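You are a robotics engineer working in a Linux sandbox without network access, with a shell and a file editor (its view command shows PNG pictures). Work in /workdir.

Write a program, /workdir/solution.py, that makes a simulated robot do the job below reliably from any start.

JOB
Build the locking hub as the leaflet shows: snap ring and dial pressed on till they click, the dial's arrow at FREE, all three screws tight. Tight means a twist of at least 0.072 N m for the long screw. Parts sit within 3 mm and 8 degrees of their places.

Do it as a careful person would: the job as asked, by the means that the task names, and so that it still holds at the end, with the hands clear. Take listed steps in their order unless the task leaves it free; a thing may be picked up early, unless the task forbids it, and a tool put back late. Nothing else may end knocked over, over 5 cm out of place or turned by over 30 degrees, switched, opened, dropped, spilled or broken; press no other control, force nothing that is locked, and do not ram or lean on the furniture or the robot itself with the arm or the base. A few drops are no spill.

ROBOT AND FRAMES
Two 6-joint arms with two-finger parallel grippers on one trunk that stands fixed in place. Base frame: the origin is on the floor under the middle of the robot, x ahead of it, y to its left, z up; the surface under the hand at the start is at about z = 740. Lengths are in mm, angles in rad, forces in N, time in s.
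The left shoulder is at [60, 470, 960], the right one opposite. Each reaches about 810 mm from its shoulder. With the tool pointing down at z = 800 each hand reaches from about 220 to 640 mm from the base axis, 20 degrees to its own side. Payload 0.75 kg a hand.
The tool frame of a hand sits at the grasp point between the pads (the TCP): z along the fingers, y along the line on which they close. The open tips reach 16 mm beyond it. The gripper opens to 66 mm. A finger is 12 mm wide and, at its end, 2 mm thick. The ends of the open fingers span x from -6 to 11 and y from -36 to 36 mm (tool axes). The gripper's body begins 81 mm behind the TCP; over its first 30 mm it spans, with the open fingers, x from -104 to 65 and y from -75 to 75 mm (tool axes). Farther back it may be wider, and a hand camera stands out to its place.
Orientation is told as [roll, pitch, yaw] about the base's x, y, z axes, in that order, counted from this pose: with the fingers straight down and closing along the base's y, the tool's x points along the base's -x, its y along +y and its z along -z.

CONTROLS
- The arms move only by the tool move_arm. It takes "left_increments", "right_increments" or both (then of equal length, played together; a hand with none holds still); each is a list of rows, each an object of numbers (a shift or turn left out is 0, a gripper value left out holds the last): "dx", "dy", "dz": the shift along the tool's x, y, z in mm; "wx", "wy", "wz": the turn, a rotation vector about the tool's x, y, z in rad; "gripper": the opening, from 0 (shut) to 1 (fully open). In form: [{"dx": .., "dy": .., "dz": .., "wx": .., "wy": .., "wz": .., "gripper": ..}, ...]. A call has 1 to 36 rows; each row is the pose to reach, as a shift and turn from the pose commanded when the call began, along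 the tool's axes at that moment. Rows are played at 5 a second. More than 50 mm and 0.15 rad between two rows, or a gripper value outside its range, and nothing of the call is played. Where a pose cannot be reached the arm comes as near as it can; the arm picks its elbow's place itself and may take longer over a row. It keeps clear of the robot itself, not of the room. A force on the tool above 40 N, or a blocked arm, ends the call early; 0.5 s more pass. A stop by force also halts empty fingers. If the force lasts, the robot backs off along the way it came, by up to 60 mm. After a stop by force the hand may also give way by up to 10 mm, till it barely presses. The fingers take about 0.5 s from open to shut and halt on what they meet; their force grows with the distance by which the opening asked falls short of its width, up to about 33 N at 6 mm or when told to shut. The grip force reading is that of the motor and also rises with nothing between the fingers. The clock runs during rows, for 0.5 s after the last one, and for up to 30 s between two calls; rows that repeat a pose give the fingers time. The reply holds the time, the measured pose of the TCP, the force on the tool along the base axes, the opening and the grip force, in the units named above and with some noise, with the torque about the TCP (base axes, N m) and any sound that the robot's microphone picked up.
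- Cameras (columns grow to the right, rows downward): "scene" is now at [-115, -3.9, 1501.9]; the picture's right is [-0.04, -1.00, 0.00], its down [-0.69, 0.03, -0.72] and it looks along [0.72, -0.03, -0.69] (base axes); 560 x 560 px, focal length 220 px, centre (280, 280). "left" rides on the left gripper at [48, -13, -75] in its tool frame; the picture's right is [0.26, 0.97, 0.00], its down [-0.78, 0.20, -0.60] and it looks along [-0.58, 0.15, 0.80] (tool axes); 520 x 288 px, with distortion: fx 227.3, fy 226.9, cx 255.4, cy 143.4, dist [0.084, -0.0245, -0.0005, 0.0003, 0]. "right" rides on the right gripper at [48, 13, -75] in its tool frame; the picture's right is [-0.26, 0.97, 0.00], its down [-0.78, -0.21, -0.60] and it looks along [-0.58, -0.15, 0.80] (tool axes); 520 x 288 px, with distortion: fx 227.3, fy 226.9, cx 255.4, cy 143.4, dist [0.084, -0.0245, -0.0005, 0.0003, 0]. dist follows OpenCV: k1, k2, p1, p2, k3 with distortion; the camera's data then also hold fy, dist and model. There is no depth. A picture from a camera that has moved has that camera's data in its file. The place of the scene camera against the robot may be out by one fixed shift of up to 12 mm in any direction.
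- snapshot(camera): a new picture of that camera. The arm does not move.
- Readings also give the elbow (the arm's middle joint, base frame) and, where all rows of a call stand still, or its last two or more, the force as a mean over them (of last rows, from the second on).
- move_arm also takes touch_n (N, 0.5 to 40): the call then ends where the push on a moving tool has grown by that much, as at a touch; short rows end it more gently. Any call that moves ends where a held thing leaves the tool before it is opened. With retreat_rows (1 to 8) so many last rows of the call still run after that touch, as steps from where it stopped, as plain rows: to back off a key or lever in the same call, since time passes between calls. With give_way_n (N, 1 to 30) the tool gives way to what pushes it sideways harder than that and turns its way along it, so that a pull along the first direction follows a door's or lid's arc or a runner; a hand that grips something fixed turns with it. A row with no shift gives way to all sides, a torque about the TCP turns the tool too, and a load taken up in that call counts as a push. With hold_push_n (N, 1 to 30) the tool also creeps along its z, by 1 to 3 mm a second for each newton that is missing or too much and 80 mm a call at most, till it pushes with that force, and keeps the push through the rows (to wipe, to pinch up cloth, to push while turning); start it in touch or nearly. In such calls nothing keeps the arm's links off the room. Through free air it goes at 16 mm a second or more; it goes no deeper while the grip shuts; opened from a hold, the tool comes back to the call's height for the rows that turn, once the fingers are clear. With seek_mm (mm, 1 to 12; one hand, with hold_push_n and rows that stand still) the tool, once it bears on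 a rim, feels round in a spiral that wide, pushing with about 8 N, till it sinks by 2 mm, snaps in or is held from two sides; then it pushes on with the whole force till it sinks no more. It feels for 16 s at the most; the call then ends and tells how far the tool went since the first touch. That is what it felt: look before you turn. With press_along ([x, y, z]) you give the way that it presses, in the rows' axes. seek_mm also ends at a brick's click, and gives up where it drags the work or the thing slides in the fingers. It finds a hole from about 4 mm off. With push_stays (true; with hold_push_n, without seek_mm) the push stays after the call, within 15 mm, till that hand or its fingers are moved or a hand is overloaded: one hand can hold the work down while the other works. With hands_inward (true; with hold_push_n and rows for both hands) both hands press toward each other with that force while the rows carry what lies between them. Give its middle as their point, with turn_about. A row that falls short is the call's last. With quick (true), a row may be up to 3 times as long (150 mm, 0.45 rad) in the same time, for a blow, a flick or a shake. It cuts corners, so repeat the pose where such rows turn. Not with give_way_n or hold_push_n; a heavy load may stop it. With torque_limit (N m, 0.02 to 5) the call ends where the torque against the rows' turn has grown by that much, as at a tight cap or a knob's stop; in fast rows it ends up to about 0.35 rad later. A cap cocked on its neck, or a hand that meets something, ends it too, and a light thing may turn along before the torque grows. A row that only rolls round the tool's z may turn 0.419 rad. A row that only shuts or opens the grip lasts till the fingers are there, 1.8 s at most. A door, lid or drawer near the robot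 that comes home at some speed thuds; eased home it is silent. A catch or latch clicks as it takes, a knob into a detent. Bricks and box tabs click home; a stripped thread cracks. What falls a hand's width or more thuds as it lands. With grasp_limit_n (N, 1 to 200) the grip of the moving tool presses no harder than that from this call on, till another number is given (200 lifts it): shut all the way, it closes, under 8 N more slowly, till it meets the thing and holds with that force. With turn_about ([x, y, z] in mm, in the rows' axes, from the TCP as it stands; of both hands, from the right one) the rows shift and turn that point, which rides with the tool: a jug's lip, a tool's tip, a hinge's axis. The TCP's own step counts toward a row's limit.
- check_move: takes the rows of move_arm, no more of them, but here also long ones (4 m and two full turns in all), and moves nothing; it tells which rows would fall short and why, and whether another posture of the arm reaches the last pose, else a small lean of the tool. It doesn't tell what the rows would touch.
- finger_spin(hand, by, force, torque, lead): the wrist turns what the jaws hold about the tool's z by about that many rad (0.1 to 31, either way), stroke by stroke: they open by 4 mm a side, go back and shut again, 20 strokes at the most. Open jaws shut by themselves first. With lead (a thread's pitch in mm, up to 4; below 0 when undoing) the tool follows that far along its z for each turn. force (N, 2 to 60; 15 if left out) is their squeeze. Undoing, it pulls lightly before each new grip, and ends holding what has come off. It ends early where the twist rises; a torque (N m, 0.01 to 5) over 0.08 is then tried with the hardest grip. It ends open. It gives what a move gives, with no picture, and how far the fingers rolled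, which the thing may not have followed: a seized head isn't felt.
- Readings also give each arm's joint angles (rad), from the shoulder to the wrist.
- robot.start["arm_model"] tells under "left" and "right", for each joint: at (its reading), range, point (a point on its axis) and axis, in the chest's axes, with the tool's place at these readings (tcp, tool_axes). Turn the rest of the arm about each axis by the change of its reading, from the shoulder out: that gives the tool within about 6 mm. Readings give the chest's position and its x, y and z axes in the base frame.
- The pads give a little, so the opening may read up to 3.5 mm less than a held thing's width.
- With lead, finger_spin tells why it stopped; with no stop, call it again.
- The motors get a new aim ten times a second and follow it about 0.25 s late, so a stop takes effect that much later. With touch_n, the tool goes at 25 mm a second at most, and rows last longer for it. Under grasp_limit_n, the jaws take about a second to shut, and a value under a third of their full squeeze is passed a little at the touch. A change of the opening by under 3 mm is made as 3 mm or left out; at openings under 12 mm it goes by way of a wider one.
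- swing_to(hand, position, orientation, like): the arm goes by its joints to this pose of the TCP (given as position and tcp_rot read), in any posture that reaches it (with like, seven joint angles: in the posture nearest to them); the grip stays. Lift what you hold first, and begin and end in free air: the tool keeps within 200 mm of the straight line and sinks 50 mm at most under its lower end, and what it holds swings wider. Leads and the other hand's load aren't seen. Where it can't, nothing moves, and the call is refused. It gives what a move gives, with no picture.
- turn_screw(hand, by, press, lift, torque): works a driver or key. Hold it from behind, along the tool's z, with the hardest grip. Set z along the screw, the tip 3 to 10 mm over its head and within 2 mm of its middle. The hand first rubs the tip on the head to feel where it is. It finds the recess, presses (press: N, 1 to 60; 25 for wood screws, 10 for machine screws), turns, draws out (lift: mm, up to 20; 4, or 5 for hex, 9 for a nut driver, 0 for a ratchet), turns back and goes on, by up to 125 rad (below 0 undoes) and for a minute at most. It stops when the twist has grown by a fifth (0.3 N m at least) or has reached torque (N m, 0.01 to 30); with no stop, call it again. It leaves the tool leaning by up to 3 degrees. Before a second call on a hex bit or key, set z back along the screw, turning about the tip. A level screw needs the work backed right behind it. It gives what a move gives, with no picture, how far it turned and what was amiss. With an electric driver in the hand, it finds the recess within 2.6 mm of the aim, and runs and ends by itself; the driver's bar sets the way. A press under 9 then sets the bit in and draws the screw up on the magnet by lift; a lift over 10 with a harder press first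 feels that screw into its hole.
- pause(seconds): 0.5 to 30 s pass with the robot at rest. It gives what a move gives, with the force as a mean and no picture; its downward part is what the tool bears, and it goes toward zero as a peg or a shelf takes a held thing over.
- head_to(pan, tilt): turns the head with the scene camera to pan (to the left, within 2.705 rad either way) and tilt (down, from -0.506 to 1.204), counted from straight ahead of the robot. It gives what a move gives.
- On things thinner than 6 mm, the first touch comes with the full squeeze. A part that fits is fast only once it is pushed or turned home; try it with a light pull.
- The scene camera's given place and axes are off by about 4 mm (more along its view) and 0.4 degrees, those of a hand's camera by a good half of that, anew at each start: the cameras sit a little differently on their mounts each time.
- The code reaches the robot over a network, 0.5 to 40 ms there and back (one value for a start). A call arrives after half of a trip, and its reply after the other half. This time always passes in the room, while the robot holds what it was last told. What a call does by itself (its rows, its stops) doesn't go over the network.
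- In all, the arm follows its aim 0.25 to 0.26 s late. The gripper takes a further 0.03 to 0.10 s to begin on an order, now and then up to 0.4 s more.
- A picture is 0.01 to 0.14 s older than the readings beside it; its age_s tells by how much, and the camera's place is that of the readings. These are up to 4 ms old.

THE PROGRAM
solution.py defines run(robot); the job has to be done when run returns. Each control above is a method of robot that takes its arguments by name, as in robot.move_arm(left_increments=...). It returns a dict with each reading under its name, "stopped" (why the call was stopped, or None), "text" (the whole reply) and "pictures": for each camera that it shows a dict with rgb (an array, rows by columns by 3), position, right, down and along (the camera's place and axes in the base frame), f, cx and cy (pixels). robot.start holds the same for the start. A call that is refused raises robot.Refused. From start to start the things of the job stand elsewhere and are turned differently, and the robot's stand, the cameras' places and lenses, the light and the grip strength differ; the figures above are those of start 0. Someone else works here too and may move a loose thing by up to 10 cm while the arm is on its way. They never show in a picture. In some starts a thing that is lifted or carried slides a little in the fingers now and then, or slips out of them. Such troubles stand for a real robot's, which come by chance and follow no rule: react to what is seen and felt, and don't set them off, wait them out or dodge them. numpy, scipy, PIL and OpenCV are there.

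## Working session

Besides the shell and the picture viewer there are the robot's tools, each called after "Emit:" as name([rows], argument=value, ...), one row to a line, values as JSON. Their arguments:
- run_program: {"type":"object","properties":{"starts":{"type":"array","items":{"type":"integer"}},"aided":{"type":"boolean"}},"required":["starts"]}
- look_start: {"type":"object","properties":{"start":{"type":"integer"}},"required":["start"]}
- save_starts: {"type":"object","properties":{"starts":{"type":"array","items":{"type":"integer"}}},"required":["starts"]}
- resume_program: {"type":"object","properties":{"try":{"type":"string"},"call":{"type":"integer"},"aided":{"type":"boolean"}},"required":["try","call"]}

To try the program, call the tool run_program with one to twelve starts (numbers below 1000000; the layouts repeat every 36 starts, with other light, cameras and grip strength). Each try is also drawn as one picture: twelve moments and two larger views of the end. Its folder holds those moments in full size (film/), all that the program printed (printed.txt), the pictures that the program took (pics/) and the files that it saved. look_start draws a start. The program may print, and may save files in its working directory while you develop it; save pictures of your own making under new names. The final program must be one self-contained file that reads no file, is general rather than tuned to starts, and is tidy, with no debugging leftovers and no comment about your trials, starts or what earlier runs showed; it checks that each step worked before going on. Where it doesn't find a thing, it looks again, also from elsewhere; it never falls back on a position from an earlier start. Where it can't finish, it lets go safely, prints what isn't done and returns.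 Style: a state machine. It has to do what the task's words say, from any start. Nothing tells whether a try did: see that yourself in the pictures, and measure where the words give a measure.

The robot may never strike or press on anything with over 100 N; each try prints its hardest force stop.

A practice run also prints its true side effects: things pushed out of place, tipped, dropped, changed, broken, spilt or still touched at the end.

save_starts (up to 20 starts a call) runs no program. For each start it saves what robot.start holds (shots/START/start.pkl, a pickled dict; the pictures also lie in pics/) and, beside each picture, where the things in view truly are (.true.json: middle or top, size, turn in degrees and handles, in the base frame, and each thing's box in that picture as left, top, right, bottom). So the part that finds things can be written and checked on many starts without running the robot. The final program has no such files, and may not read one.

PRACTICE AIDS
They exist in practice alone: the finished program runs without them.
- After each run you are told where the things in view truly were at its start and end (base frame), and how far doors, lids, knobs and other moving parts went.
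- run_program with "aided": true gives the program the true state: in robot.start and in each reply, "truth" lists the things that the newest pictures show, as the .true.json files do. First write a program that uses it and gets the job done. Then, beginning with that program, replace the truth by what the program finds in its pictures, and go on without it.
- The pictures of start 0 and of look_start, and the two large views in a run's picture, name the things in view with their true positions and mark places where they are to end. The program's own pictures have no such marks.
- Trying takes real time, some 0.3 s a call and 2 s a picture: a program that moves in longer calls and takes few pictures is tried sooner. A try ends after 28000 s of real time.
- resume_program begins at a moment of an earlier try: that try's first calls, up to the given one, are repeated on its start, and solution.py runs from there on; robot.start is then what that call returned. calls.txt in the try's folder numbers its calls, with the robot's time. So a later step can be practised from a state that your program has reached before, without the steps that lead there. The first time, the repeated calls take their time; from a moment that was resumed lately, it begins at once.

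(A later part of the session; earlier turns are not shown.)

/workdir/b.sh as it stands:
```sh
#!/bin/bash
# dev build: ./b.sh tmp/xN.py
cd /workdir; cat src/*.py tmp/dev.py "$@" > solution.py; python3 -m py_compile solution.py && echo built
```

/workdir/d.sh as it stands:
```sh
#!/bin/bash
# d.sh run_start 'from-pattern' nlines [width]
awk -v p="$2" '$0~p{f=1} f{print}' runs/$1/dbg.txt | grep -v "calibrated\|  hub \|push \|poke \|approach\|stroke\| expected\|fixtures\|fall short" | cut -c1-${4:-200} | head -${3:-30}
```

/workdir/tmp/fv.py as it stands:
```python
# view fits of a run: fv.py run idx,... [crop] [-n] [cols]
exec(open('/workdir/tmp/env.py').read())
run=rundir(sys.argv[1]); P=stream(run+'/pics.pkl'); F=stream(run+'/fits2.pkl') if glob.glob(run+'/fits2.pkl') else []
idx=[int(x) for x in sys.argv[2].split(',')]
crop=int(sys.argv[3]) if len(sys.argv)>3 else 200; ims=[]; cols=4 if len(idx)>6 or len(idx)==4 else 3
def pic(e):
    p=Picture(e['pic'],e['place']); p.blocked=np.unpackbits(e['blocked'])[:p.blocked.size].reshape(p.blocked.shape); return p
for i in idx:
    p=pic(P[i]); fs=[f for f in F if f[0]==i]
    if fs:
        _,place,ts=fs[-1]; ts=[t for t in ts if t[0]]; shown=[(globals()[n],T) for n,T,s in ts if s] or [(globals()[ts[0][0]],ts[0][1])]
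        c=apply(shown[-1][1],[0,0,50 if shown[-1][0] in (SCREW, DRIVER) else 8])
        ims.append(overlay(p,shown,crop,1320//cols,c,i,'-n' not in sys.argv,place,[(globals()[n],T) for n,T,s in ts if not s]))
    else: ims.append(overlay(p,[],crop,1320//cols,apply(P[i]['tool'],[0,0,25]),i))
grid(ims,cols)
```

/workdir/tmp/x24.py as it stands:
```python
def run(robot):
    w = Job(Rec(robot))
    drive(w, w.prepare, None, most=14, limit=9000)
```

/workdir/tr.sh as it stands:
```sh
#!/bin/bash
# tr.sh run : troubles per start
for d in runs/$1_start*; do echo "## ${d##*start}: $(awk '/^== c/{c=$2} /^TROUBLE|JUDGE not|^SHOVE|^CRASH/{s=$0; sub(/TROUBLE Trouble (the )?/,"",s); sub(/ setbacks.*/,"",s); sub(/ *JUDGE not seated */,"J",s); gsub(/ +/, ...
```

```bash
cd /workdir && export OMP_NUM_THREADS=1 OPENBLAS_NUM_THREADS=1; python3 tmp/fv.py 057_start42 49,50,51 2>&1 | tail -3
```

```text
(no output)
```

View /workdir/tmp/v.png

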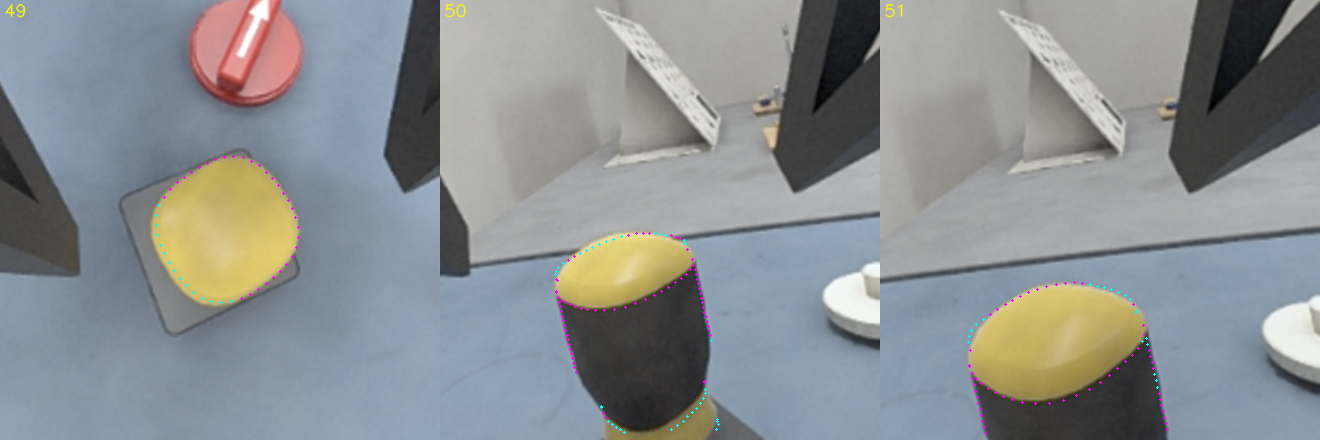

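```bash
cd /workdir && cp -r src old/src_058 && ./b.sh tmp/x24.py
```

```text
built
```

Emit:
run_program(starts=[78,79,81,82,86,44,47,48,49,51,52,54], aided=true)

```text
start 78: the program ran to its end; ended at 1596 s after 1378 calls; force stops 1, the hardest at 40 N; side effects: none; picture: runs/058_start78/film.png
truly, at the start (base frame, mm): dowel pin middle [571.0, 341.0, 753.0], turned 38.0 degrees; dowel pin middle [428.0, 141.0, 753.0], turned 19.0 degrees; bronze thrust washer middle [412.0, 257.0, 766.0], turned -77.0 degrees; drive gear middle [389.0, 34.0, 750.0], turned -22.0 degrees; return spring middle [470.0, 33.0, 758.0], turned 87.0 degrees; hub body middle [467.0, -82.0, 757.0], turned -79.0 degrees; clutch ring middle [405.0, -249.0, 747.0], turned 48.0 degrees; nylon cam middle [513.0, -414.0, 753.0], turned -52.0 degrees; hub cover middle [609.0, -81.0, 750.0], turned -101.0 degrees; snap ring middle [423.0, 187.0, 767.0], turned -77.0 degrees; long screw middle [614.0, 274.0, 784.0], turned -101.0 degrees; long screw middle [606.0, 235.0, 784.0], turned -101.0 degrees; long screw middle [598.0, 196.0, 784.0], turned -101.0 degrees; hub dial middle [589.0, -192.0, 752.0], turned -97.0 degrees; gear board middle [448.0, 255.0, 753.0], turned -77.0 degrees; long screw holder middle [606.0, 235.0, 766.0], turned -101.0 degrees
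truly, at the end (base frame, mm): hub body middle [546.0, 34.0, 787.0], turned -90.0 degrees; hub cover middle [547.0, 34.0, 820.0], turned -80.0 degrees; long screw middle [606.0, 235.0, 784.0], turned -101.0 degrees; hub dial middle [589.0, -192.0, 752.0], turned -97.0 degrees; gear board middle [447.0, 255.0, 753.0], turned -77.0 degrees; stubby screwdriver middle [600.0, -280.0, 794.0], turned -57.0 degrees; screwdriver holder middle [596.0, -278.0, 760.0], turned -50.0 degrees; long screw holder middle [606.0, 235.0, 766.0], turned -101.0 degrees
fitted 9 troubles 7

start 79: the program ran to its end; ended at 2324 s after 1403 calls; force stops 0; side effects: none; picture: runs/058_start79/film.png
truly, at the start (base frame, mm): dowel pin middle [319.0, 434.0, 753.0], turned 81.0 degrees; bronze thrust washer middle [419.0, 346.0, 766.0], turned -90.0 degrees; drive gear middle [392.0, 88.0, 750.0], turned -167.0 degrees; return spring middle [407.0, 167.0, 753.0], turned 106.0 degrees; hub body middle [366.0, 3.0, 757.0], turned 5.0 degrees; clutch ring middle [403.0, -115.0, 747.0], turned 7.0 degrees; nylon cam middle [458.0, -269.0, 753.0], turned 125.0 degrees; hub cover middle [553.0, -3.0, 750.0], turned 40.0 degrees; snap ring middle [415.0, 276.0, 767.0], turned -90.0 degrees; long screw middle [618.0, 342.0, 784.0], turned -108.0 degrees; long screw middle [605.0, 304.0, 784.0], turned -108.0 degrees; hub dial middle [542.0, -125.0, 752.0], turned -115.0 degrees; gear board middle [455.0, 337.0, 753.0], turned -90.0 degrees; long screw holder middle [605.0, 304.0, 766.0], turned -108.0 degrees; stubby screwdriver middle [647.0, -158.0, 794.0], turned -78.0 degrees; screwdriver holder middle [644.0, -154.0, 760.0], turned -72.0 degrees
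truly, at the end (base frame, mm): hub body middle [495.0, 135.0, 787.0], turned -90.0 degrees; hub cover middle [495.0, 134.0, 814.0], turned -90.0 degrees; long screw middle [533.0, 135.0, 796.0], turned -126.0 degrees; long screw middle [471.0, 106.0, 796.0], turned -119.0 degrees; long screw middle [471.0, 164.0, 796.0], turned -100.0 degrees; hub dial middle [495.0, 134.0, 837.0], turned -93.0 degrees; gear board middle [455.0, 337.0, 753.0], turned -90.0 degrees; long screw holder middle [605.0, 304.0, 766.0], turned -107.0 degrees
fitted 14 troubles 1

start 81: the program ran to its end; ended at 2964 s after 1834 calls; force stops 5, the hardest at 40 N; side effects: none; picture: runs/058_start81/film.png
truly, at the start (base frame, mm): dowel pin middle [529.0, 403.0, 753.0], turned 177.0 degrees; dowel pin middle [682.0, 215.0, 753.0], turned 69.0 degrees; bronze thrust washer middle [436.0, 285.0, 766.0], turned -92.0 degrees; drive gear middle [412.0, 28.0, 750.0], turned -52.0 degrees; return spring middle [472.0, 133.0, 753.0], turned 32.0 degrees; hub body middle [451.0, -184.0, 757.0], turned -75.0 degrees; clutch ring middle [405.0, -306.0, 747.0], turned 58.0 degrees; nylon cam middle [590.0, -383.0, 753.0], turned 74.0 degrees; hub cover middle [661.0, -126.0, 750.0], turned 86.0 degrees; snap ring middle [429.0, 216.0, 767.0], turned -92.0 degrees; long screw middle [597.0, 320.0, 784.0], turned -85.0 degrees; long screw middle [601.0, 280.0, 784.0], turned -85.0 degrees; long screw middle [604.0, 240.0, 784.0], turned -85.0 degrees; hub dial middle [519.0, -293.0, 752.0], turned -135.0 degrees; gear board middle [470.0, 274.0, 753.0], turned -92.0 degrees; stubby screwdriver middle [639.0, -283.0, 794.0], turned -83.0 degrees
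truly, at the end (base frame, mm): hub body middle [545.0, 35.0, 787.0], turned -90.0 degrees; hub cover middle [544.0, 35.0, 814.0], turned -90.0 degrees; long screw middle [521.0, 6.0, 796.0], turned -45.0 degrees; long screw middle [521.0, 64.0, 796.0], turned -74.0 degrees; long screw middle [583.0, 35.0, 796.0], turned -97.0 degrees; hub dial middle [544.0, 35.0, 837.0], turned -92.0 degrees; gear board middle [470.0, 274.0, 753.0], turned -92.0 degrees; stubby screwdriver middle [638.0, -285.0, 794.0], turned -41.0 degrees; long screw holder middle [601.0, 280.0, 766.0], turned -85.0 degrees; screwdriver holder middle [637.0, -279.0, 760.0], turned -77.0 degrees
fitted 14 troubles 3

start 82: the program ran to its end; ended at 2884 s after 1867 calls; force stops 1, the hardest at 40 N; side effects: none; picture: runs/058_start82/film.png
truly, at the start (base frame, mm): dowel pin middle [452.0, 330.0, 765.0], turned -114.0 degrees; bronze thrust washer middle [351.0, 308.0, 766.0], turned -89.0 degrees; drive gear middle [472.0, 262.0, 758.0], turned 168.0 degrees; return spring middle [415.0, 413.0, 761.0], turned 180.0 degrees; hub body middle [379.0, 2.0, 757.0], turned -21.0 degrees; clutch ring middle [350.0, -187.0, 747.0], turned -99.0 degrees; nylon cam middle [373.0, -356.0, 753.0], turned -25.0 degrees; hub cover middle [603.0, 8.0, 750.0], turned -79.0 degrees; snap ring middle [348.0, 238.0, 767.0], turned -89.0 degrees; long screw middle [604.0, 263.0, 784.0], turned -72.0 degrees; long screw middle [617.0, 225.0, 784.0], turned -72.0 degrees; hub dial middle [538.0, -198.0, 752.0], turned -103.0 degrees; gear board middle [386.0, 299.0, 753.0], turned -89.0 degrees; stubby screwdriver middle [555.0, -277.0, 794.0], turned -97.0 degrees; screwdriver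 holder middle [554.0, -272.0, 760.0], turned -90.0 degrees; long screw holder middle [617.0, 225.0, 766.0], turned -72.0 degrees
truly, at the end (base frame, mm): hub body middle [495.0, 85.0, 787.0], turned -90.0 degrees; hub cover middle [495.0, 84.0, 814.0], turned -90.0 degrees; long screw middle [471.0, 56.0, 796.0], turned -145.0 degrees; long screw middle [532.0, 85.0, 796.0], turned -130.0 degrees; hub dial middle [495.0, 84.0, 837.0], turned -90.0 degrees; gear board middle [386.0, 299.0, 753.0], turned -89.0 degrees; stubby screwdriver middle [553.0, -274.0, 794.0], turned -87.0 degrees; screwdriver holder middle [554.0, -272.0, 760.0], turned -90.0 degrees; long screw holder middle [617.0, 225.0, 766.0], turned -72.0 degrees
fitted 14 troubles 9

start 86: the program ran to its end; ended at 2409 s after 1510 calls; force stops 0; side effects: none; picture: runs/058_start86/film.png
truly, at the start (base frame, mm): dowel pin middle [672.0, 249.0, 753.0], turned 105.0 degrees; dowel pin middle [402.0, 471.0, 753.0], turned -23.0 degrees; bronze thrust washer middle [364.0, 381.0, 766.0], turned -100.0 degrees; drive gear middle [440.0, 152.0, 757.0], turned 25.0 degrees; return spring middle [465.0, 279.0, 763.0], turned 168.0 degrees; hub body middle [390.0, -65.0, 757.0], turned 92.0 degrees; clutch ring middle [323.0, -289.0, 747.0], turned -115.0 degrees; nylon cam middle [326.0, -173.0, 753.0], turned 142.0 degrees; hub cover middle [558.0, -67.0, 750.0], turned 0.0 degrees; snap ring middle [348.0, 313.0, 767.0], turned -100.0 degrees; long screw middle [578.0, 329.0, 784.0], turned -88.0 degrees; long screw middle [579.0, 289.0, 784.0], turned -88.0 degrees; long screw middle [581.0, 249.0, 784.0], turned -88.0 degrees; hub dial middle [559.0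, -267.0, 752.0], turned 65.0 degrees; gear board middle [397.0, 366.0, 753.0], turned -100.0 degrees; long screw holder middle [579.0, 289.0, 766.0], turned -88.0 degrees
truly, at the end (base frame, mm): hub body middle [495.0, 85.0, 787.0], turned -89.0 degrees; hub cover middle [495.0, 84.0, 814.0], turned -90.0 degrees; long screw middle [471.0, 114.0, 796.0], turned -129.0 degrees; long screw middle [471.0, 56.0, 796.0], turned -53.0 degrees; long screw middle [533.0, 85.0, 796.0], turned -61.0 degrees; hub dial middle [495.0, 84.0, 837.0], turned -89.0 degrees; gear board middle [397.0, 366.0, 753.0], turned -100.0 degrees; stubby screwdriver middle [481.0, -191.0, 794.0], turned -100.0 degrees; screwdriver holder middle [479.0, -187.0, 760.0], turned -88.0 degrees; long screw holder middle [577.0, 290.0, 766.0], turned -89.0 degrees
fitted 14 troubles 4

start 44: the program ran to its end; ended at 2346 s after 1390 calls; force stops 2, the hardest at 46 N; side effects: none; picture: runs/058_start44/film.png
truly, at the start (base frame, mm): dowel pin middle [511.0, 138.0, 753.0], turned 159.0 degrees; bronze thrust washer middle [334.0, 277.0, 766.0], turned -90.0 degrees; drive gear middle [517.0, 61.0, 755.0], turned -114.0 degrees; return spring middle [317.0, 7.0, 753.0], turned 43.0 degrees; hub body middle [405.0, -356.0, 757.0], turned 6.0 degrees; clutch ring middle [314.0, -126.0, 747.0], turned 176.0 degrees; nylon cam middle [530.0, -25.0, 753.0], turned -77.0 degrees; hub cover middle [422.0, -93.0, 750.0], turned 10.0 degrees; snap ring middle [329.0, 207.0, 767.0], turned -90.0 degrees; long screw middle [557.0, 281.0, 784.0], turned -109.0 degrees; long screw middle [544.0, 244.0, 784.0], turned -109.0 degrees; long screw middle [531.0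, 206.0, 784.0], turned -109.0 degrees; hub dial middle [385.0, -251.0, 752.0], turned -118.0 degrees; gear board middle [369.0, 266.0, 753.0], turned -90.0 degrees; long screw holder middle [544.0, 244.0, 766.0], turned -109.0 degrees; stubby screwdriver middle [584.0, -175.0, 794.0], turned -93.0 degrees
truly, at the end (base frame, mm): hub body middle [446.0, 35.0, 787.0], turned -90.0 degrees; hub cover middle [446.0, 35.0, 814.0], turned -90.0 degrees; long screw middle [483.0, 35.0, 796.0], turned 111.0 degrees; long screw middle [421.0, 64.0, 796.0], turned -127.0 degrees; hub dial middle [446.0, 35.0, 837.0], turned -84.0 degrees; gear board middle [369.0, 266.0, 753.0], turned -90.0 degrees; long screw holder middle [543.0, 244.0, 766.0], turned -109.0 degrees; stubby screwdriver middle [583.0, -176.0, 794.0], turned -100.0 degrees; screwdriver holder middle [582.0, -171.0, 760.0], turned -85.0 degrees
fitted 14 troubles 0

start 47: the program ran to its end; ended at 2940 s after 1980 calls; force stops 4, the hardest at 46 N; side effects: none; picture: runs/058_start47/film.png
truly, at the start (base frame, mm): dowel pin middle [392.0, 68.0, 753.0], turned -169.0 degrees; bronze thrust washer middle [378.0, 340.0, 766.0], turned -65.0 degrees; drive gear middle [422.0, 158.0, 754.0], turned -118.0 degrees; return spring middle [623.0, 53.0, 753.0], turned -135.0 degrees; hub body middle [396.0, -41.0, 757.0], turned 21.0 degrees; clutch ring middle [391.0, -192.0, 747.0], turned -42.0 degrees; nylon cam middle [355.0, -328.0, 753.0], turned 0.0 degrees; hub cover middle [519.0, -357.0, 750.0], turned -6.0 degrees; snap ring middle [403.0, 274.0, 767.0], turned -65.0 degrees; long screw middle [610.0, 281.0, 784.0], turned -94.0 degrees; hub dial middle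 [551.0, -72.0, 752.0], turned -125.0 degrees; gear board middle [414.0, 346.0, 753.0], turned -65.0 degrees; long screw holder middle [607.0, 241.0, 766.0], turned -94.0 degrees; stubby screwdriver middle [627.0, -194.0, 794.0], turned -83.0 degrees; screwdriver holder middle [625.0, -190.0, 760.0], turned -77.0 degrees
truly, at the end (base frame, mm): hub body middle [495.0, 84.0, 787.0], turned -89.0 degrees; hub cover middle [495.0, 85.0, 814.0], turned -90.0 degrees; hub dial middle [551.0, -72.0, 752.0], turned -125.0 degrees; gear board middle [413.0, 346.0, 753.0], turned -65.0 degrees; long screw holder middle [607.0, 241.0, 766.0], turned -94.0 degrees; stubby screwdriver middle [624.0, -185.0, 792.0], turned 70.0 degrees; screwdriver holder middle [624.0, -190.0, 760.0], turned -76.0 degrees
fitted 13 troubles 4

start 48: the program ran to its end; ended at 1950 s after 1194 calls; force stops 1, the hardest at 40 N; side effects: none; picture: runs/058_start48/film.png
truly, at the start (base frame, mm): dowel pin middle [606.0, 134.0, 753.0], turned 151.0 degrees; dowel pin middle [474.0, 257.0, 753.0], turned -101.0 degrees; bronze thrust washer middle [302.0, 151.0, 766.0], turned -67.0 degrees; drive gear middle [433.0, 78.0, 758.0], turned 132.0 degrees; return spring middle [561.0, 0.0, 753.0], turned 172.0 degrees; hub body middle [446.0, -413.0, 757.0], turned -24.0 degrees; clutch ring middle [315.0, -227.0, 747.0], turned 52.0 degrees; nylon cam middle [340.0, -537.0, 753.0], turned -172.0 degrees; hub cover middle [583.0, -175.0, 750.0], turned 58.0 degrees; snap ring middle [324.0, 85.0, 767.0], turned -67.0 degrees; long screw middle [543.0, 183.0, 784.0], turned -105.0 degrees; long screw middle [533.0, 145.0, 784.0], turned -105.0 degrees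; long screw middle [523.0, 106.0, 784.0], turned -105.0 degrees; hub dial middle [426.0, -176.0, 752.0], turned -157.0 degrees; stubby screwdriver middle [531.0, -299.0, 794.0], turned -97.0 degrees; screwdriver holder middle [529.0, -295.0, 760.0], turned -91.0 degrees
truly, at the end (base frame, mm): hub body middle [445.0, -64.0, 787.0], turned -90.0 degrees; hub cover middle [446.0, -65.0, 814.0], turned -89.0 degrees; long screw middle [421.0, -94.0, 796.0], turned -104.0 degrees; long screw middle [483.0, -65.0, 796.0], turned -73.0 degrees; long screw middle [421.0, -36.0, 796.0], turned -108.0 degrees; hub dial middle [446.0, -65.0, 837.0], turned -91.0 degrees; stubby screwdriver middle [529.0, -297.0, 794.0], turned -83.0 degrees; screwdriver holder middle [529.0, -295.0, 760.0], turned -91.0 degrees; gear board middle [338.0, 154.0, 753.0], turned -67.0 degrees; long screw holder middle [532.0, 145.0, 766.0], turned -105.0 degrees
fitted 14 troubles 0

start 49: the program ran to its end; ended at 2089 s after 1279 calls; force stops 0; side effects: none; picture: runs/058_start49/film.png
truly, at the start (base frame, mm): dowel pin middle [530.0, 38.0, 753.0], turned -26.0 degrees; bronze thrust washer middle [362.0, 134.0, 766.0], turned -85.0 degrees; drive gear middle [482.0, 151.0, 757.0], turned 65.0 degrees; return spring middle [345.0, -109.0, 753.0], turned 7.0 degrees; hub body middle [385.0, -296.0, 757.0], turned 18.0 degrees; clutch ring middle [378.0, -467.0, 747.0], turned -54.0 degrees; nylon cam middle [619.0, -522.0, 753.0], turned 5.0 degrees; hub cover middle [589.0, -184.0, 750.0], turned 150.0 degrees; snap ring middle [362.0, 64.0, 767.0], turned -85.0 degrees; long screw middle [566.0, 215.0, 784.0], turned -93.0 degrees; long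 screw middle [563.0, 175.0, 784.0], turned -93.0 degrees; long screw middle [561.0, 135.0, 784.0], turned -93.0 degrees; hub dial middle [487.0, -433.0, 752.0], turned 59.0 degrees; gear board middle [397.0, 127.0, 753.0], turned -85.0 degrees; long screw holder middle [563.0, 175.0, 766.0], turned -93.0 degrees
truly, at the end (base frame, mm): hub body middle [495.0, -65.0, 787.0], turned -90.0 degrees; hub cover middle [494.0, -66.0, 814.0], turned -90.0 degrees; long screw middle [533.0, -65.0, 796.0], turned -108.0 degrees; long screw middle [471.0, -36.0, 796.0], turned 42.0 degrees; long screw middle [471.0, -94.0, 796.0], turned -160.0 degrees; hub dial middle [494.0, -66.0, 837.0], turned -90.0 degrees; gear board middle [397.0, 126.0, 753.0], turned -85.0 degrees; stubby screwdriver middle [616.0, -399.0, 794.0], turned -111.0 degrees; screwdriver holder middle [617.0, -395.0, 760.0], turned -111.0 degrees; long screw holder middle [563.0, 177.0, 766.0], turned -94.0 degrees
fitted 14 troubles 2

start 51: the program ran to its end; ended at 2025 s after 1273 calls; force stops 0; side effects: none; picture: runs/058_start51/film.png
truly, at the start (base frame, mm): dowel pin middle [378.0, 120.0, 753.0], turned 42.0 degrees; bronze thrust washer middle [351.0, 286.0, 766.0], turned -83.0 degrees; drive gear middle [350.0, -18.0, 750.0], turned -118.0 degrees; return spring middle [293.0, 58.0, 753.0], turned 130.0 degrees; hub body middle [306.0, -151.0, 757.0], turned -86.0 degrees; clutch ring middle [425.0, -250.0, 747.0], turned -26.0 degrees; nylon cam middle [483.0, -346.0, 753.0], turned 9.0 degrees; hub cover middle [576.0, -5.0, 750.0], turned -46.0 degrees; snap ring middle [354.0, 216.0, 767.0], turned -83.0 degrees; long screw middle [535.0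, 272.0, 784.0], turned -99.0 degrees; long screw middle [529.0, 233.0, 784.0], turned -99.0 degrees; long screw middle [523.0, 193.0, 784.0], turned -99.0 degrees; hub dial middle [449.0, -82.0, 752.0], turned 174.0 degrees; gear board middle [387.0, 280.0, 753.0], turned -83.0 degrees; long screw holder middle [529.0, 233.0, 766.0], turned -99.0 degrees; stubby screwdriver middle [588.0, -219.0, 794.0], turned -61.0 degrees
truly, at the end (base frame, mm): hub body middle [445.0, 36.0, 787.0], turned -90.0 degrees; hub cover middle [445.0, 34.0, 814.0], turned -90.0 degrees; long screw middle [421.0, 6.0, 796.0], turned -82.0 degrees; long screw middle [421.0, 64.0, 796.0], turned -107.0 degrees; hub dial middle [445.0, 34.0, 837.0], turned -91.0 degrees; gear board middle [387.0, 280.0, 753.0], turned -83.0 degrees; long screw holder middle [529.0, 233.0, 766.0], turned -99.0 degrees; stubby screwdriver middle [587.0, -221.0, 794.0], turned -35.0 degrees; screwdriver holder middle [584.0, -217.0, 760.0], turned -54.0 degrees
fitted 14 troubles 1

start 52: the program ran to its end; ended at 2196 s after 1338 calls; force stops 2, the hardest at 42 N; side effects: none; picture: runs/058_start52/film.png
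truly, at the start (base frame, mm): dowel pin middle [538.0, 408.0, 753.0], turned 120.0 degrees; dowel pin middle [546.0, 378.0, 753.0], turned -125.0 degrees; bronze thrust washer middle [364.0, 381.0, 766.0], turned -90.0 degrees; drive gear middle [430.0, 176.0, 750.0], turned 124.0 degrees; return spring middle [564.0, -1.0, 753.0], turned -178.0 degrees; hub body middle [328.0, 30.0, 757.0], turned 179.0 degrees; clutch ring middle [444.0, -81.0, 747.0], turned -151.0 degrees; nylon cam middle [326.0, -377.0, 753.0], turned 98.0 degrees; hub cover middle [296.0, 182.0, 750.0], turned -168.0 degrees; snap ring middle [359.0, 311.0, 767.0], turned -90.0 degrees; long screw middle [518.0, 206.0, 784.0], turned -62.0 degrees; long screw middle [537.0, 170.0, 784.0], turned -62.0 degrees; long screw middle [555.0, 135.0, 784.0], turned -62.0 degrees; hub dial middle [415.0, -281.0, 752.0], turned 7.0 degrees; stubby screwdriver middle [554.0, -120.0, 794.0], turned -96.0 degrees; gear board middle [399.0, 371.0, 753.0], turned -90.0 degrees
truly, at the end (base frame, mm): hub body middle [446.0, 85.0, 787.0], turned -90.0 degrees; hub cover middle [445.0, 85.0, 814.0], turned -90.0 degrees; long screw middle [483.0, 85.0, 796.0], turned -112.0 degrees; long screw middle [421.0, 114.0, 796.0], turned -120.0 degrees; long screw middle [421.0, 56.0, 796.0], turned -150.0 degrees; hub dial middle [445.0, 85.0, 837.0], turned -88.0 degrees; gear board middle [399.0, 371.0, 753.0], turned -90.0 degrees; long screw holder middle [536.0, 170.0, 766.0], turned -62.0 degrees; stubby screwdriver middle [555.0, -119.0, 794.0], turned -105.0 degrees; screwdriver holder middle [553.0, -116.0, 760.0], turned -90.0 degrees
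fitted 14 troubles 1

start 54: the program ran to its end; ended at 1573 s after 1333 calls; force stops 0; side effects: none; picture: runs/058_start54/film.png
truly, at the start (base frame, mm): dowel pin middle [402.0, 245.0, 765.0], turned 124.0 degrees; dowel pin middle [345.0, 29.0, 753.0], turned 165.0 degrees; bronze thrust washer middle [356.0, 249.0, 766.0], turned -92.0 degrees; drive gear middle [291.0, 210.0, 750.0], turned 117.0 degrees; return spring middle [475.0, 74.0, 757.0], turned 106.0 degrees; hub body middle [391.0, -132.0, 757.0], turned -72.0 degrees; clutch ring middle [413.0, -278.0, 747.0], turned 83.0 degrees; nylon cam middle [341.0, -490.0, 753.0], turned 129.0 degrees; hub cover middle [539.0, -137.0, 750.0], turned 177.0 degrees; snap ring middle [348.0, 179.0, 767.0], turned -92.0 degrees; long screw middle [578.0, 201.0, 784.0], turned -89.0 degrees; long screw middle [579.0, 161.0, 784.0], turned -89.0 degrees; long screw middle [579.0, 121.0, 784.0], turned -89.0 degrees; hub dial middle [522.0, -268.0, 752.0], turned 168.0 degrees; gear board middle [391.0, 238.0, 753.0], turned -92.0 degrees; long screw holder middle [579.0, 161.0, 766.0], turned -89.0 degrees
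truly, at the end (base frame, mm): hub body middle [495.0, -14.0, 787.0], turned -92.0 degrees; clutch ring middle [495.0, -13.0, 803.0], turned -91.0 degrees; nylon cam middle [496.0, -13.0, 818.0], turned -33.0 degrees; hub cover middle [496.0, -13.0, 820.0], turned -84.0 degrees; long screw middle [578.0, 201.0, 784.0], turned -89.0 degrees; hub dial middle [522.0, -268.0, 752.0], turned 168.0 degrees; gear board middle [390.0, 238.0, 753.0], turned -93.0 degrees; stubby screwdriver middle [631.0, -351.0, 794.0], turned -94.0 degrees; screwdriver holder middle [630.0, -347.0, 760.0], turned -88.0 degrees; long screw holder middle [579.0, 161.0, 766.0], turned -89.0 degrees
fitted 9 troubles 6
```

```bash
cd /workdir && ./tr.sh 058 | cut -c1-1100
```

```text
## 44: <c0> J[ 0.6 -0.4 5.9 -3.1 1.6 -0. ]; J[-0.2 0.7 0.3 0.5 1.8 -0. ]; <c1> J[ 0.5 -0.4 -2.1 0.3 -1.5 -0. ]; J[-0.5 -0.6 -1.8 2.4 0.1 0. ]; <c4> J[-0.8 -0.2 2.1 2.2 3.3 0. ]; <c13ttt> J[ 1.1 -1.3 3. -1.6 -0.7 4.3]; END t 2346 real 6502 fitted 14 tight 3 troubles 0
## 47: <c0> J[0.5 0. 4.6 7.4 2.8 0. ]; J[ 0.3 -0.3 0.3 2.9 2.7 0. ]; <c1> J[ 0.4 -0.1 4.5 4. 1.5 -0. ]; J[ 0.2 -0.2 1.3 2.4 1.4 -0. ]; <c4> J[-0.2 0.1 2.5 2.3 -0.8 -0. ]; <c13> hand met something on its way down in tighten; hand met something on its way down in tighten; <c13t> stubby screwdriver is not seen in the fingers in tighten; stubby screwdriver is not where it was in close_in; END t 2940 real 5346 fitted 13 tight 1 troubles 4
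## 48: <c0> J[ 0.5 -1.2 3.8 2.7 0.3 -0. ]; J[ 0.1 -0.6 0.4 1.8 0.9 0. ]; <c1> J[-0. 0.1 7.4 -3.7 0. 0. ]; J[ 0.1 -0.2 1.7 -2.8 0.4 0. ]; <c4> J[ 0.2 -0.1 1.2 -2. -1.3 -0. ]; <c13ttt> J[-0.2 -0.5 3.8 0.1 1. -0.8]; END t 1950 real 5228 fitted 14 tight 3 troubles 0
## 49: <c0> J[0.3 0.4 3.9 3. 1. 0. ]; J[0. 0.1 1.1 2.3 0.7 0. ]; <c1> J[ 0.2 0.5 4.7 -3.5 2.3 0. ]; J[ 0.2 0.3 1.3 -0.7 1.7 0. ]; <c4> J[-0.7 -0.6 3.6 -4.7 2.1 0. ]; <c12> two views of the long screw do not agree in close_in; two views of the long screw do not agree in close_in; <c13ttt> J[ 0.4 -0.2 3.9 -0.6 -0.2 0. ]; END t 2089 real 5246 fitted 14 tight 3 troubles 2
## 51: <c0> J[-0.5 -0.6 5.1 0.2 1.7 -0. ]; J[-0.7 -0.5 1.7 2.5 3.2 0. ]; <c1> dowel pin is not where it was in close_in; J[ 0.3 -0.3 4.5 1.2 5.2 0. ]; J[ 0.4 -0. 1.4 1.6 2.1 0. ]; <c4> J[-0.2 -0. 2.9 -0.1 2.6 -0. ]; <c13ttt> J[ 0.3 -0.5 4.1 -0. -0.4 -1.3]; END t 2025 real 4254 fitted 14 tight 3 troubles 1
## 52: <c0> J[-0.1 -0.4 5.2 0.2 2.4 -0. ]; J[-0. -0.3 1.2 -0.7 2.3 0. ]; <c1> J[-0.2 0.3 2.9 -1.1 0.8 -0. ]; J[-0.4 0.5 0.5 -1.7 -0.1 0. ]; <c3> hand was stopped on its way in insert; <c4> J[ 0. 0.1 2.1 -2.4 0.1 0. ]; <c13ttt> J[-0.2 -1.3 2.8 -0.2 -1.1 0.8]; END t 2196 real 4705 fitted 14 tight 3 troubles 1
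## 54: <c0> J[-0.9 0.2 4.4 -0.9 -4.6 -0. ]; J[-0.5 0.4 0.6 0.8 -3.3 -0. ]; <c1> J[ 0.7 0.1 1.9 -2.7 4.1 0. ]; J[ 0.1 0.7 -0.6 -1. 2.6 -0. ]; <c4> J[ 0.3 -0.1 2.3 0.7 -0.4 -0. ]; <c9> J[ 1.9 -2.7 11.2 10.5 9. 1. ]; J[ 1.9 -0.4 10.8 2.7 11.1 5.1]; J[ 0. 0.1 7.1 -0.4 0.2 5.2]; J[-0.1 0.3 7.3 -0.1 0.4 5.5]; no hand can take the hub cover in shove; hub is not seen from the side in inspect; J[-0.6 0. 7.5 0.6 0.6 5.9]; no hand can take the hub cover in shove; hub is not seen from the side in inspect; hub is not seen from the side in inspect; J[-0.5 -0.1 7.4 0.3 0.5 5.8]; no hand can take the hub cover in shove; END t 1573 real 2466 fitted 9 tight 0 troubles 6
## 78: <c0> J[ 0.3 -0.7 3.8 0.6 2.3 -0. ]; J[ 0.3 -0.3 1. 0.2 0.2 0. ]; <c1> J[-0.3 -0.3 6.2 -1.1 0.2 0. ]; J[-0.5 -0.5 1. -0.2 -1. -0. ]; <c2> J[-0.2 -0. 20.6 12.4 -8.2 0. ]; J[-0.1 -0.2 20.5 12.2 -8.5 -0. ]; J[ 0.2 0.2 20.2 10.1 -8.7 -0. ]; J[ 0.2 -0.1 19.9 9.3 -8.4 0. ]; <c4> J[ 0. -0.3 1.4 0.8 -2.2 0. ]; <c9> fingers missed the hub cover in pick; J[-0.1 -0.6 7.4 0.4 0.4 9. ]; J[ 0.2 -0.5 7.2 0.3 0.4 9. ]; J[ 0.5 -0.4 7.3 0.4 0.5 9.1]; J[ 0.7 -0.4 7.4 0.4 0.5 9. ]; no hand can take the hub cover in shove; hub is not seen from the side in inspect; hub is not seen from the side in inspect; hub is not seen from the side in inspect; hub is not seen from the side in inspect; hub is not seen from the side in inspect; END t 1596 real 2427 fitted 9 tight 0 troubles 7
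## 79: <c0> J[ 0.2 -0. 2.8 1.3 2.3 0. ]; J[ 0.1 0.3 0.5 1. 0.3 -0. ]; <c1> J[ 0.4 0.3 6.2 2. -1.8 -0. ]; J[-0.4 -0.4 4.1 5.1 -0.6 0. ]; <c3> J[-0.4 0.2 3. 2.3 0.4 -0.5]; <c4> J[-0.3 -0.1 2.7 -0.8 0.7 0. ]; <c13tt> hand met something on its way down in tighten; <c13ttt> J[ 0.4 -0.7 3.6 0.8 0.4 -3.7]; END t 2324 real 5530 fitted 14 tight 3 troubles 1
## 81: <c0> J[ 0.5 -0.2 4.5 0.7 3.8 -0. ]; J[ 0.6 -0.1 1.2 0.9 1.4 0. ]; <c1> J[ 0.5 0.3 4.9 0.7 2. -0. ]; J[0.4 0.4 0.9 1.5 0.8 0. ]; <c4> J[-0. -0.2 2. -0.3 0.4 0. ]; <c9> hub cover is not where it was in close_in; <c13> fingers do not get hold of the screw in run_down; <c13t> hand was stopped on its way in stow; <c13ttt> J[-0.4 -1.3 3.9 -0.4 -1.8 5.7]; J[-0.1 -0.7 4.3 0.3 -0.6 -3.1]; END t 2964 real 6931 fitted 14 tight 3 troubles 3
## 82: <c0> J[ 0.1 -0.4 4.1 -0.4 0.5 -0. ]; J[0.4 0.3 0.9 1.2 0.3 0. ]; <c1> J[-0.4 -0.3 8.2 -5.3 0.3 0. ]; J[ 0.1 -0.7 1. -3. -0.1 -0. ]; <c4> J[-0. 0.6 2.6 3.3 0.1 0. ]; <c9> fingers missed the hub cover in pick; fingers missed the hub cover in pick; hand did not come up freely in drag; hand was stopped on its way in recover; hand was stopped on its way in close_in; hub cover is not where it was in close_in; <c13> stubby screwdriver does not go in in tighten; hand met something on its way down in tighten; <c13tt> hand met something on its way down in tighten; <c13ttt> J[ 1.3 -0.4 3.4 0.1 -0.6 0.4]; END t 2884 real 5662 fitted 14 tight 3 troubles 9
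## 86: <c0> fingers missed the dowel pin in pick; J[-0.2 -0.1 4. -1.6 -1.1 -0. ]; J[-0.5 -0.2 2.4 -3.7 -0.1 0. ]; <c1> J[ 0.3 -0.1 6. -5. 0.6 0. ]; J[ 0.5 -0.2 3.4 -5.1 -0.4 0. ]; <c4> J[-0.7 -0.1 3.2 -2.3 3.4 0. ]; <c6> hand was stopped on its way in set_down; <c8> two views of the nylon cam do not agree in close_in; nylon cam is not where it was in close_in; <c13ttt> J[ 0.3 -0.6 3.3 -0.3 -0.3 0.1]; END t 2409 real 4408 fitted 14 tight 3 troubles 4
```

```bash
cd /workdir && ./d.sh 058_start54 '== c9' 60 210; echo; ./d.sh 058_start78 '== c9' 45 210
```

```text
== c9 call 618 t 765 real 1402
PLAN hub cover right worth 1.80 at [ 544. -131.  740.] tilt 0.01 lean 0.35 heading -52 turn 0 None False t 765
  first pic 153 score 0.83 [ 0.5 -1.1  0.7  0.4 -0.  -0.5] TRUE 539 -137 z740..760 yaw 267 tilt 0
  second pic 154 score [0.83 0.85] [-0.2 -0.9  0.1 -0.1 -0.1  0.3] [ 542.31 -130.91  740.94]
  miss [-0.1  -0.46 -2.19]
  width 40.9 force 32.0
  hand pics [155] part [0.72] hub [] w 39.8 slid [ 2.5  2.   0.3  4.5 -5.3 -2. ]
== h9 call 637 t 791 real 1428
  hand pics [157, 158] part [0.81 0.79] hub [0.9  0.9  0.05 0.74 0.   0.73 0.   0.81] w 39.6 slid [ 0.6  0.9  0.1  2.8 -2.6 -0.3]
    off [ 1.8 -0.2 66.   3.  -3.  -0.1] cams [ 0.6 -0.4  0.2  0.2 -0.1  0. ] [ 0.1 -0.3  0.3 -0.  -0.   0. ] TRUE 498 -14 z831..860 yaw 0 tilt 4
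  hand pics [159, 160] part [0.85 0.76] hub [0.9  0.9  0.22 0.7  0.   0.23 0.04 0.  ] w 39.6 slid [ 0.   0.1 -0.   0.2 -0.3 -0. ]
    off [-0.1  1.5 50.9  2.1 -1.9  0.1] cams [-0.7  0.1  0.3  0.   0.  -0.2] [-0.4  0.4 -0.4  0.   0.   0. ] TRUE 497 -13 z817..843 yaw 0 tilt 3
  hand pics [161, 162] part [0.83 0.76] hub [0.93 0.91 0.2  0.7  0.   0.26 0.01 0.  ] w 39.6 slid [ 0.  -0.  -0.   0.  -0.1  0. ]
    off [ 1.4  1.5 50.8  2.  -1.9 -0.2] cams [-0.2  0.  -0.  -0.1 -0.1 -0.1] [-0.3  0.1 -0.   0.   0.   0. ] TRUE 498 -13 z817..843 yaw 0 tilt 3
  hand pics [163, 164] part [0.82 0.76] hub [0.93 0.92 0.13 0.7  0.   0.32 0.04 0.  ] w 39.6 slid [-0.1  0.   0.   0.2 -0.2 -0.4]
    off [ 1.9  0.9 51.   2.4 -2.3 -0.3] cams [ 0.9  0.9  1.7  0.2 -0.1  0.2] [ 0.1  0.1  0.2  0.   0.  -0. ] TRUE 499 -13 z817..844 yaw 0 tilt 3
  hand pics [165, 166] part [0.83 0.77] hub [0.97 0.91 0.19 0.67 0.   0.25 0.01 0.  ] w 39.6 slid [ 0.1  0.1 -0.  -0.   0.2  0.4]
    off [ 0.8  1.2 51.3  2.3 -1.9  0.1] cams [-1.3 -0.8 -1.7 -0.2  0.  -0.2] [0.1 0.2 0.2 0.1 0.  0. ] TRUE 498 -13 z816..843 yaw 0 tilt 3
  hand pics [167, 168] part [0.84 0.75] hub [0.94 0.91 0.24 0.69 0.   0.26 0.01 0.  ] w 39.6 slid [ 0.   0.  -0.   0.3 -0.1 -0. ]
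    off [ 2.2  1.5 50.9  2.6 -2.   0.3] cams [ 0.9  0.4  0.9  0.  -0.1  0. ] [-0.   0.1  0.1  0.   0.   0. ] TRUE 499 -13 z816..843 yaw 0 tilt 3
  hand pics [169, 170] part [0.84 0.76] hub [0.94 0.92 0.16 0.68 0.   0.3  0.   0.  ] w 39.6 slid [ 0.2  0.3  0.1  0.6 -0.5 -0.1]
    off [ 0.7  0.2 50.9  3.1 -2.8 -0.2] cams [-0.7 -0.4 -0.8  0.   0.  -0.1] [-0.1 -0.1  0.2  0.  -0.   0. ] TRUE 498 -14 z815..844 yaw 0 tilt 4
== i9 call 687 t 854 real 1575
  inspect pics [171, 172] part [0.8  0.77] hub [0.94 0.92 0.39 0.61 0.   0.37 0.53 0.4 ] off [-0.7  0.9 11.7 10.5  9.   1. ] TRUE 497 -15 z799..849 yaw 0 tilt 14
== n9 call 694 t 863 real 1604
  JUDGE not seated [ 1.9 -2.7 11.2 10.5  9.   1. ]
  inspect pics [173, 174] part [0.78 0.74] hub [0.95 0.91 0.51 0.62 0.   0.07 0.41 0.21] off [-1.   0.5 11.1  2.7 11.1  5.1] TRUE 497 -13 z803..845 yaw 5 tilt 12
== n9 call 713 t 890 real 1669
  JUDGE not seated [ 1.9 -0.4 10.8  2.7 11.1  5.1]
  inspect pics [175, 176] part [0.76 0.79] hub [0.94 0.92 0.27 0.53 0.   0.   0.76 0.88] off [-0.8  0.2  7.1 -0.4  0.2  5.2] TRUE 495 -13 z810..830 yaw 6 tilt 0
== n9 call 732 t 918 real 1735
  JUDGE not seated [ 0.   0.1  7.1 -0.4  0.2  5.2]
  inspect pics [177, 178] part [0.8  0.79] hub [0.95 0.92 0.31 0.53 0.   0.   0.85 0.85] off [ 0.1  0.3  7.3 -0.1  0.4  5.5] TRUE 496 -13 z810..830 yaw 6 tilt 0
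== n9 call 750 t 944 real 1802
  JUDGE not seated [-0.1  0.3  7.3 -0.1  0.4  5.5]
TROUBLE Trouble no hand can take the hub cover in shove setbacks 2.0 t 944
 sought hub cover 0.18 0 None 
 sought hub cover 0.16 0 None 
TROUBLE Trouble the hub is not seen from the side in inspect setbacks 5.0 t 1160
 sought hub cover 0.11 0 None 
  inspect pics [280, 281] part [0.77 0.7 ] hub [0.93 0.84 0.44 0.61 0.   0.   0.75 0.74] off [-0.8  0.4  7.5  0.6  0.6  5.9] TRUE 496 -13 z810..830 yaw 6 tilt 0
== n9 call 1077 t 1281 real 2164
  JUDGE not seated [-0.6  0.   7.5  0.6  0.6  5.9]
TROUBLE Trouble no hand can take the hub cover in shove setbacks 8.5 t 1281
TROUBLE Trouble the hub is not seen from the side in inspect setbacks 9.5 t 1311
TROUBLE Trouble the hub is not seen from the side in inspect setbacks 10.5 t 1335
 sought hub cover 0.22 0 None 
 sought hub cover 0.17 0 None 
  inspect pics [354, 355] part [0.76 0.7 ] hub [0.94 0.85 0.47 0.66 0.   0.   0.76 0.77] off [-0.7  0.1  7.4  0.3  0.5  5.8] TRUE 496 -13 z810..830 yaw 6 tilt 0
== n9 call 1324 t 1553 real 2447
  JUDGE not seated [-0.5 -0.1  7.4  0.3  0.5  5.8]
TROUBLE Trouble no hand can take the hub cover in shove setbacks 14.0 t 1553
END t 1573 real 2466 fitted 9 tight 0 troubles 6

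== c9 call 701 t 812 real 1401
PLAN hub cover right worth 0.88 at [612. -83. 740.] tilt 0.00 lean 0.60 heading 29 turn 340 [410. -85.] True t 812
  first pic 169 score 0.83 [-0.7 -1.4  0.1 -0.2 -0.1  0.1] TRUE 609 -81 z740..760 yaw -11 tilt 0
  second pic 170 score [0.82 0.79] [-0.3 -0.3  0.6 -0.1  0.2 -0.2] [611.05 -84.03 740.75]
  miss [1.04 1.1  0.52]
  width 40.8 force 8.2
PLAN hub cover right worth 1.19 at [426. -93. 740.] tilt 0.00 lean 0.00 heading -10 turn 320 [410.   5.] False t 857
  first pic 171 score 0.81 [ 2.2  1.   4.1  0.3 -0.4  0. ] TRUE 425 -92 z740..760 yaw -19 tilt 0
  second pic 172 score [0.69 0.78] [-1.2 -1.6 -1.6 -0.2  0.4  0.5] [426.35 -93.96 742.5 ]
  miss [-0.5  -1.19 -1.34]
  width 39.9 force 31.3
  hand pics [173] part [0.82] hub [] w 39.6 slid [-1.5 -0.7 -0.2 -1.2  3.   1. ]
  hand pics [174] part [0.81] hub [] w 39.6 slid [-0.1 -0.  -0.  -0.2  0.1  0. ]
PLAN hub cover left worth 1.58 at [411.   4. 740.] tilt 0.00 lean 0.35 heading -60 turn 0 None False t 903
  first pic 175 score 0.88 [ 1.2  0.8  0.7  0.2 -0.1  0.1] TRUE 409 5 z740..760 yaw -40 tilt 0
  second pic 176 score [0.87 0.83] [-0.6 -0.2  0.3 -0.1  0.3  0. ] [411.47   4.17 741.06]
  miss [ 1.69 -1.44  2.28]
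  width 37.8 force 31.0
TROUBLE Trouble the fingers missed the hub cover in pick setbacks 1.0 t 923
PLAN hub cover left worth 1.53 at [411.   4. 740.] tilt 0.00 lean 0.35 heading -100 turn 0 None False t 929
  first pic 177 score 0.84 [ 2.1 -1.8  2.2  0.5  1.5  0.5] TRUE 409 2 z740..760 yaw -38 tilt 0
  second pic 178 score [0.85 0.81] [ 0.1  0.2 -0.8 -0.4 -1.   0.8] [412.12   1.53 741.49]
  miss [-1.12  0.25 -2.21]
  width 40.8 force 31.4
  hand pics [179] part [0.73] hub [] w 39.4 slid [ 1.6 -3.1 -0.2 -8.8 -4.7 -1.7]
== h9 call 791 t 951 real 1592
  hand pics [181, 182] part [0.76 0.76] hub [0.8  0.77 0.81 0.68 0.   0.62 0.   0.73] w 39.4 slid [ 0.2 -0.1 -0.1 -0.5 -0.1  0. ]
    off [-0.5  0.2 59.  -4.3 -3.5  0.3] cams [ 0.1 -0.2 -0.3 -0.3  0.   0. ] [ 0.6  0.1  0.6  0.  -0.   0. ] TRUE 545 35 z822..854 yaw 0 tilt 5
  hand pics [183, 184] part [0.8  0.69] hub [0.87 0.8  0.8  0.64 0.   0.48 0.05 0.48] w 39.3 slid [ 0.  -0.1  0.  -0.2 -0.1 -0.1]
    off [ 1.1 -1.7 50.5 -3.8 -4.3 -0.2] cams [ 0.   0.   0.3 -0.  -0.2  0. ] [-0.8  0.1 -0.1  0.   0.  -0. ] TRUE 547 33 z813..845 yaw 0 tilt 6
  hand pics [185, 186] part [0.79 0.72] hub [0.86 0.79 0.83 0.65 0.   0.48 0.   0.52] w 39.3 slid [ 0. -0. -0. -0. -0. -0.]
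    off [ 1.1 -0.9 50.6 -4.1 -4.2  0.2] cams [-0.1  0.2  0.1 -0.1 -0.  -0.1] [-0.4  0.1  0.1  0.  -0.  -0. ] TRUE 547 34 z813..845 yaw 0 tilt 6
  hand pics [187, 188] part [0.8  0.74] hub [0.9  0.8  0.79 0.65 0.   0.56 0.   0.53] w 39.3 slid [ 0.  -0.  -0.  -0.1 -0.1 -0. ]
    off [ 1.2 -1.4 50.3 -4.  -4.4  0. ] cams [ 0.  -0.2 -0.   0.1 -0.1  0.1] [ 0.1  0.   0.4  0.  -0.  -0. ] TRUE 547 33 z813..845 yaw 0 tilt 6
  hand pics [189, 190] part [0.8  0.74] hub [0.88 0.79 0.8  0.64 0.   0.51 0.   0.48] w 39.3 slid [ 0.  -0.  -0.  -0.1 -0.1  0. ]
    off [ 1.  -1.3 50.3 -4.3 -4.5  0.2] cams [-0.   0.1  0.1 -0.   0.  -0.1] [ 0.2 -0.2  0.   0.  -0.  -0. ] TRUE 547 33 z813..845 yaw 0 tilt 6
  hand pics [191, 192] part [0.8  0.75] hub [0.84 0.76 0.85 0.63 0.   0.61 0.   0.48] w 39.3 slid [ 0.  -0.   0.  -0.1 -0.  -0. ]
    off [ 0.3 -1.1 50.2 -4.3 -4.6 -0.1] cams [-0.1  0.1  0.2 -0.   0.1 -0.1] [-0.2 -0.1 -0.2  0.  -0.  -0. ] TRUE 546 33 z812..845 yaw 0 tilt 6
== i9 call 827 t 997 real 1701
  inspect pics [193, 194] part [0.82 0.68] hub [0.97 0.76 0.71 0.52 0.   0.   0.84 0.8 ] off [ 0.4 -1.4  7.4  0.4  0.4  9. ] TRUE 546 34 z810..830 yaw 10 tilt 0
== n9 call 834 t 1004 real 1723
  JUDGE not seated [-0.1 -0.6  7.4  0.4  0.4  9. ]
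  inspect pics [195, 196] part [0.82 0.68] hub [0.96 0.8  0.66 0.56 0.   0.   0.89 0.79] off [-0.3 -0.2  7.2  0.3  0.4  9. ] TRUE 546 34 z810..830 yaw 10 tilt 0
== n9 call 852 t 1026 real 1792
  JUDGE not seated [ 0.2 -0.5  7.2  0.3  0.4  9. ]
```

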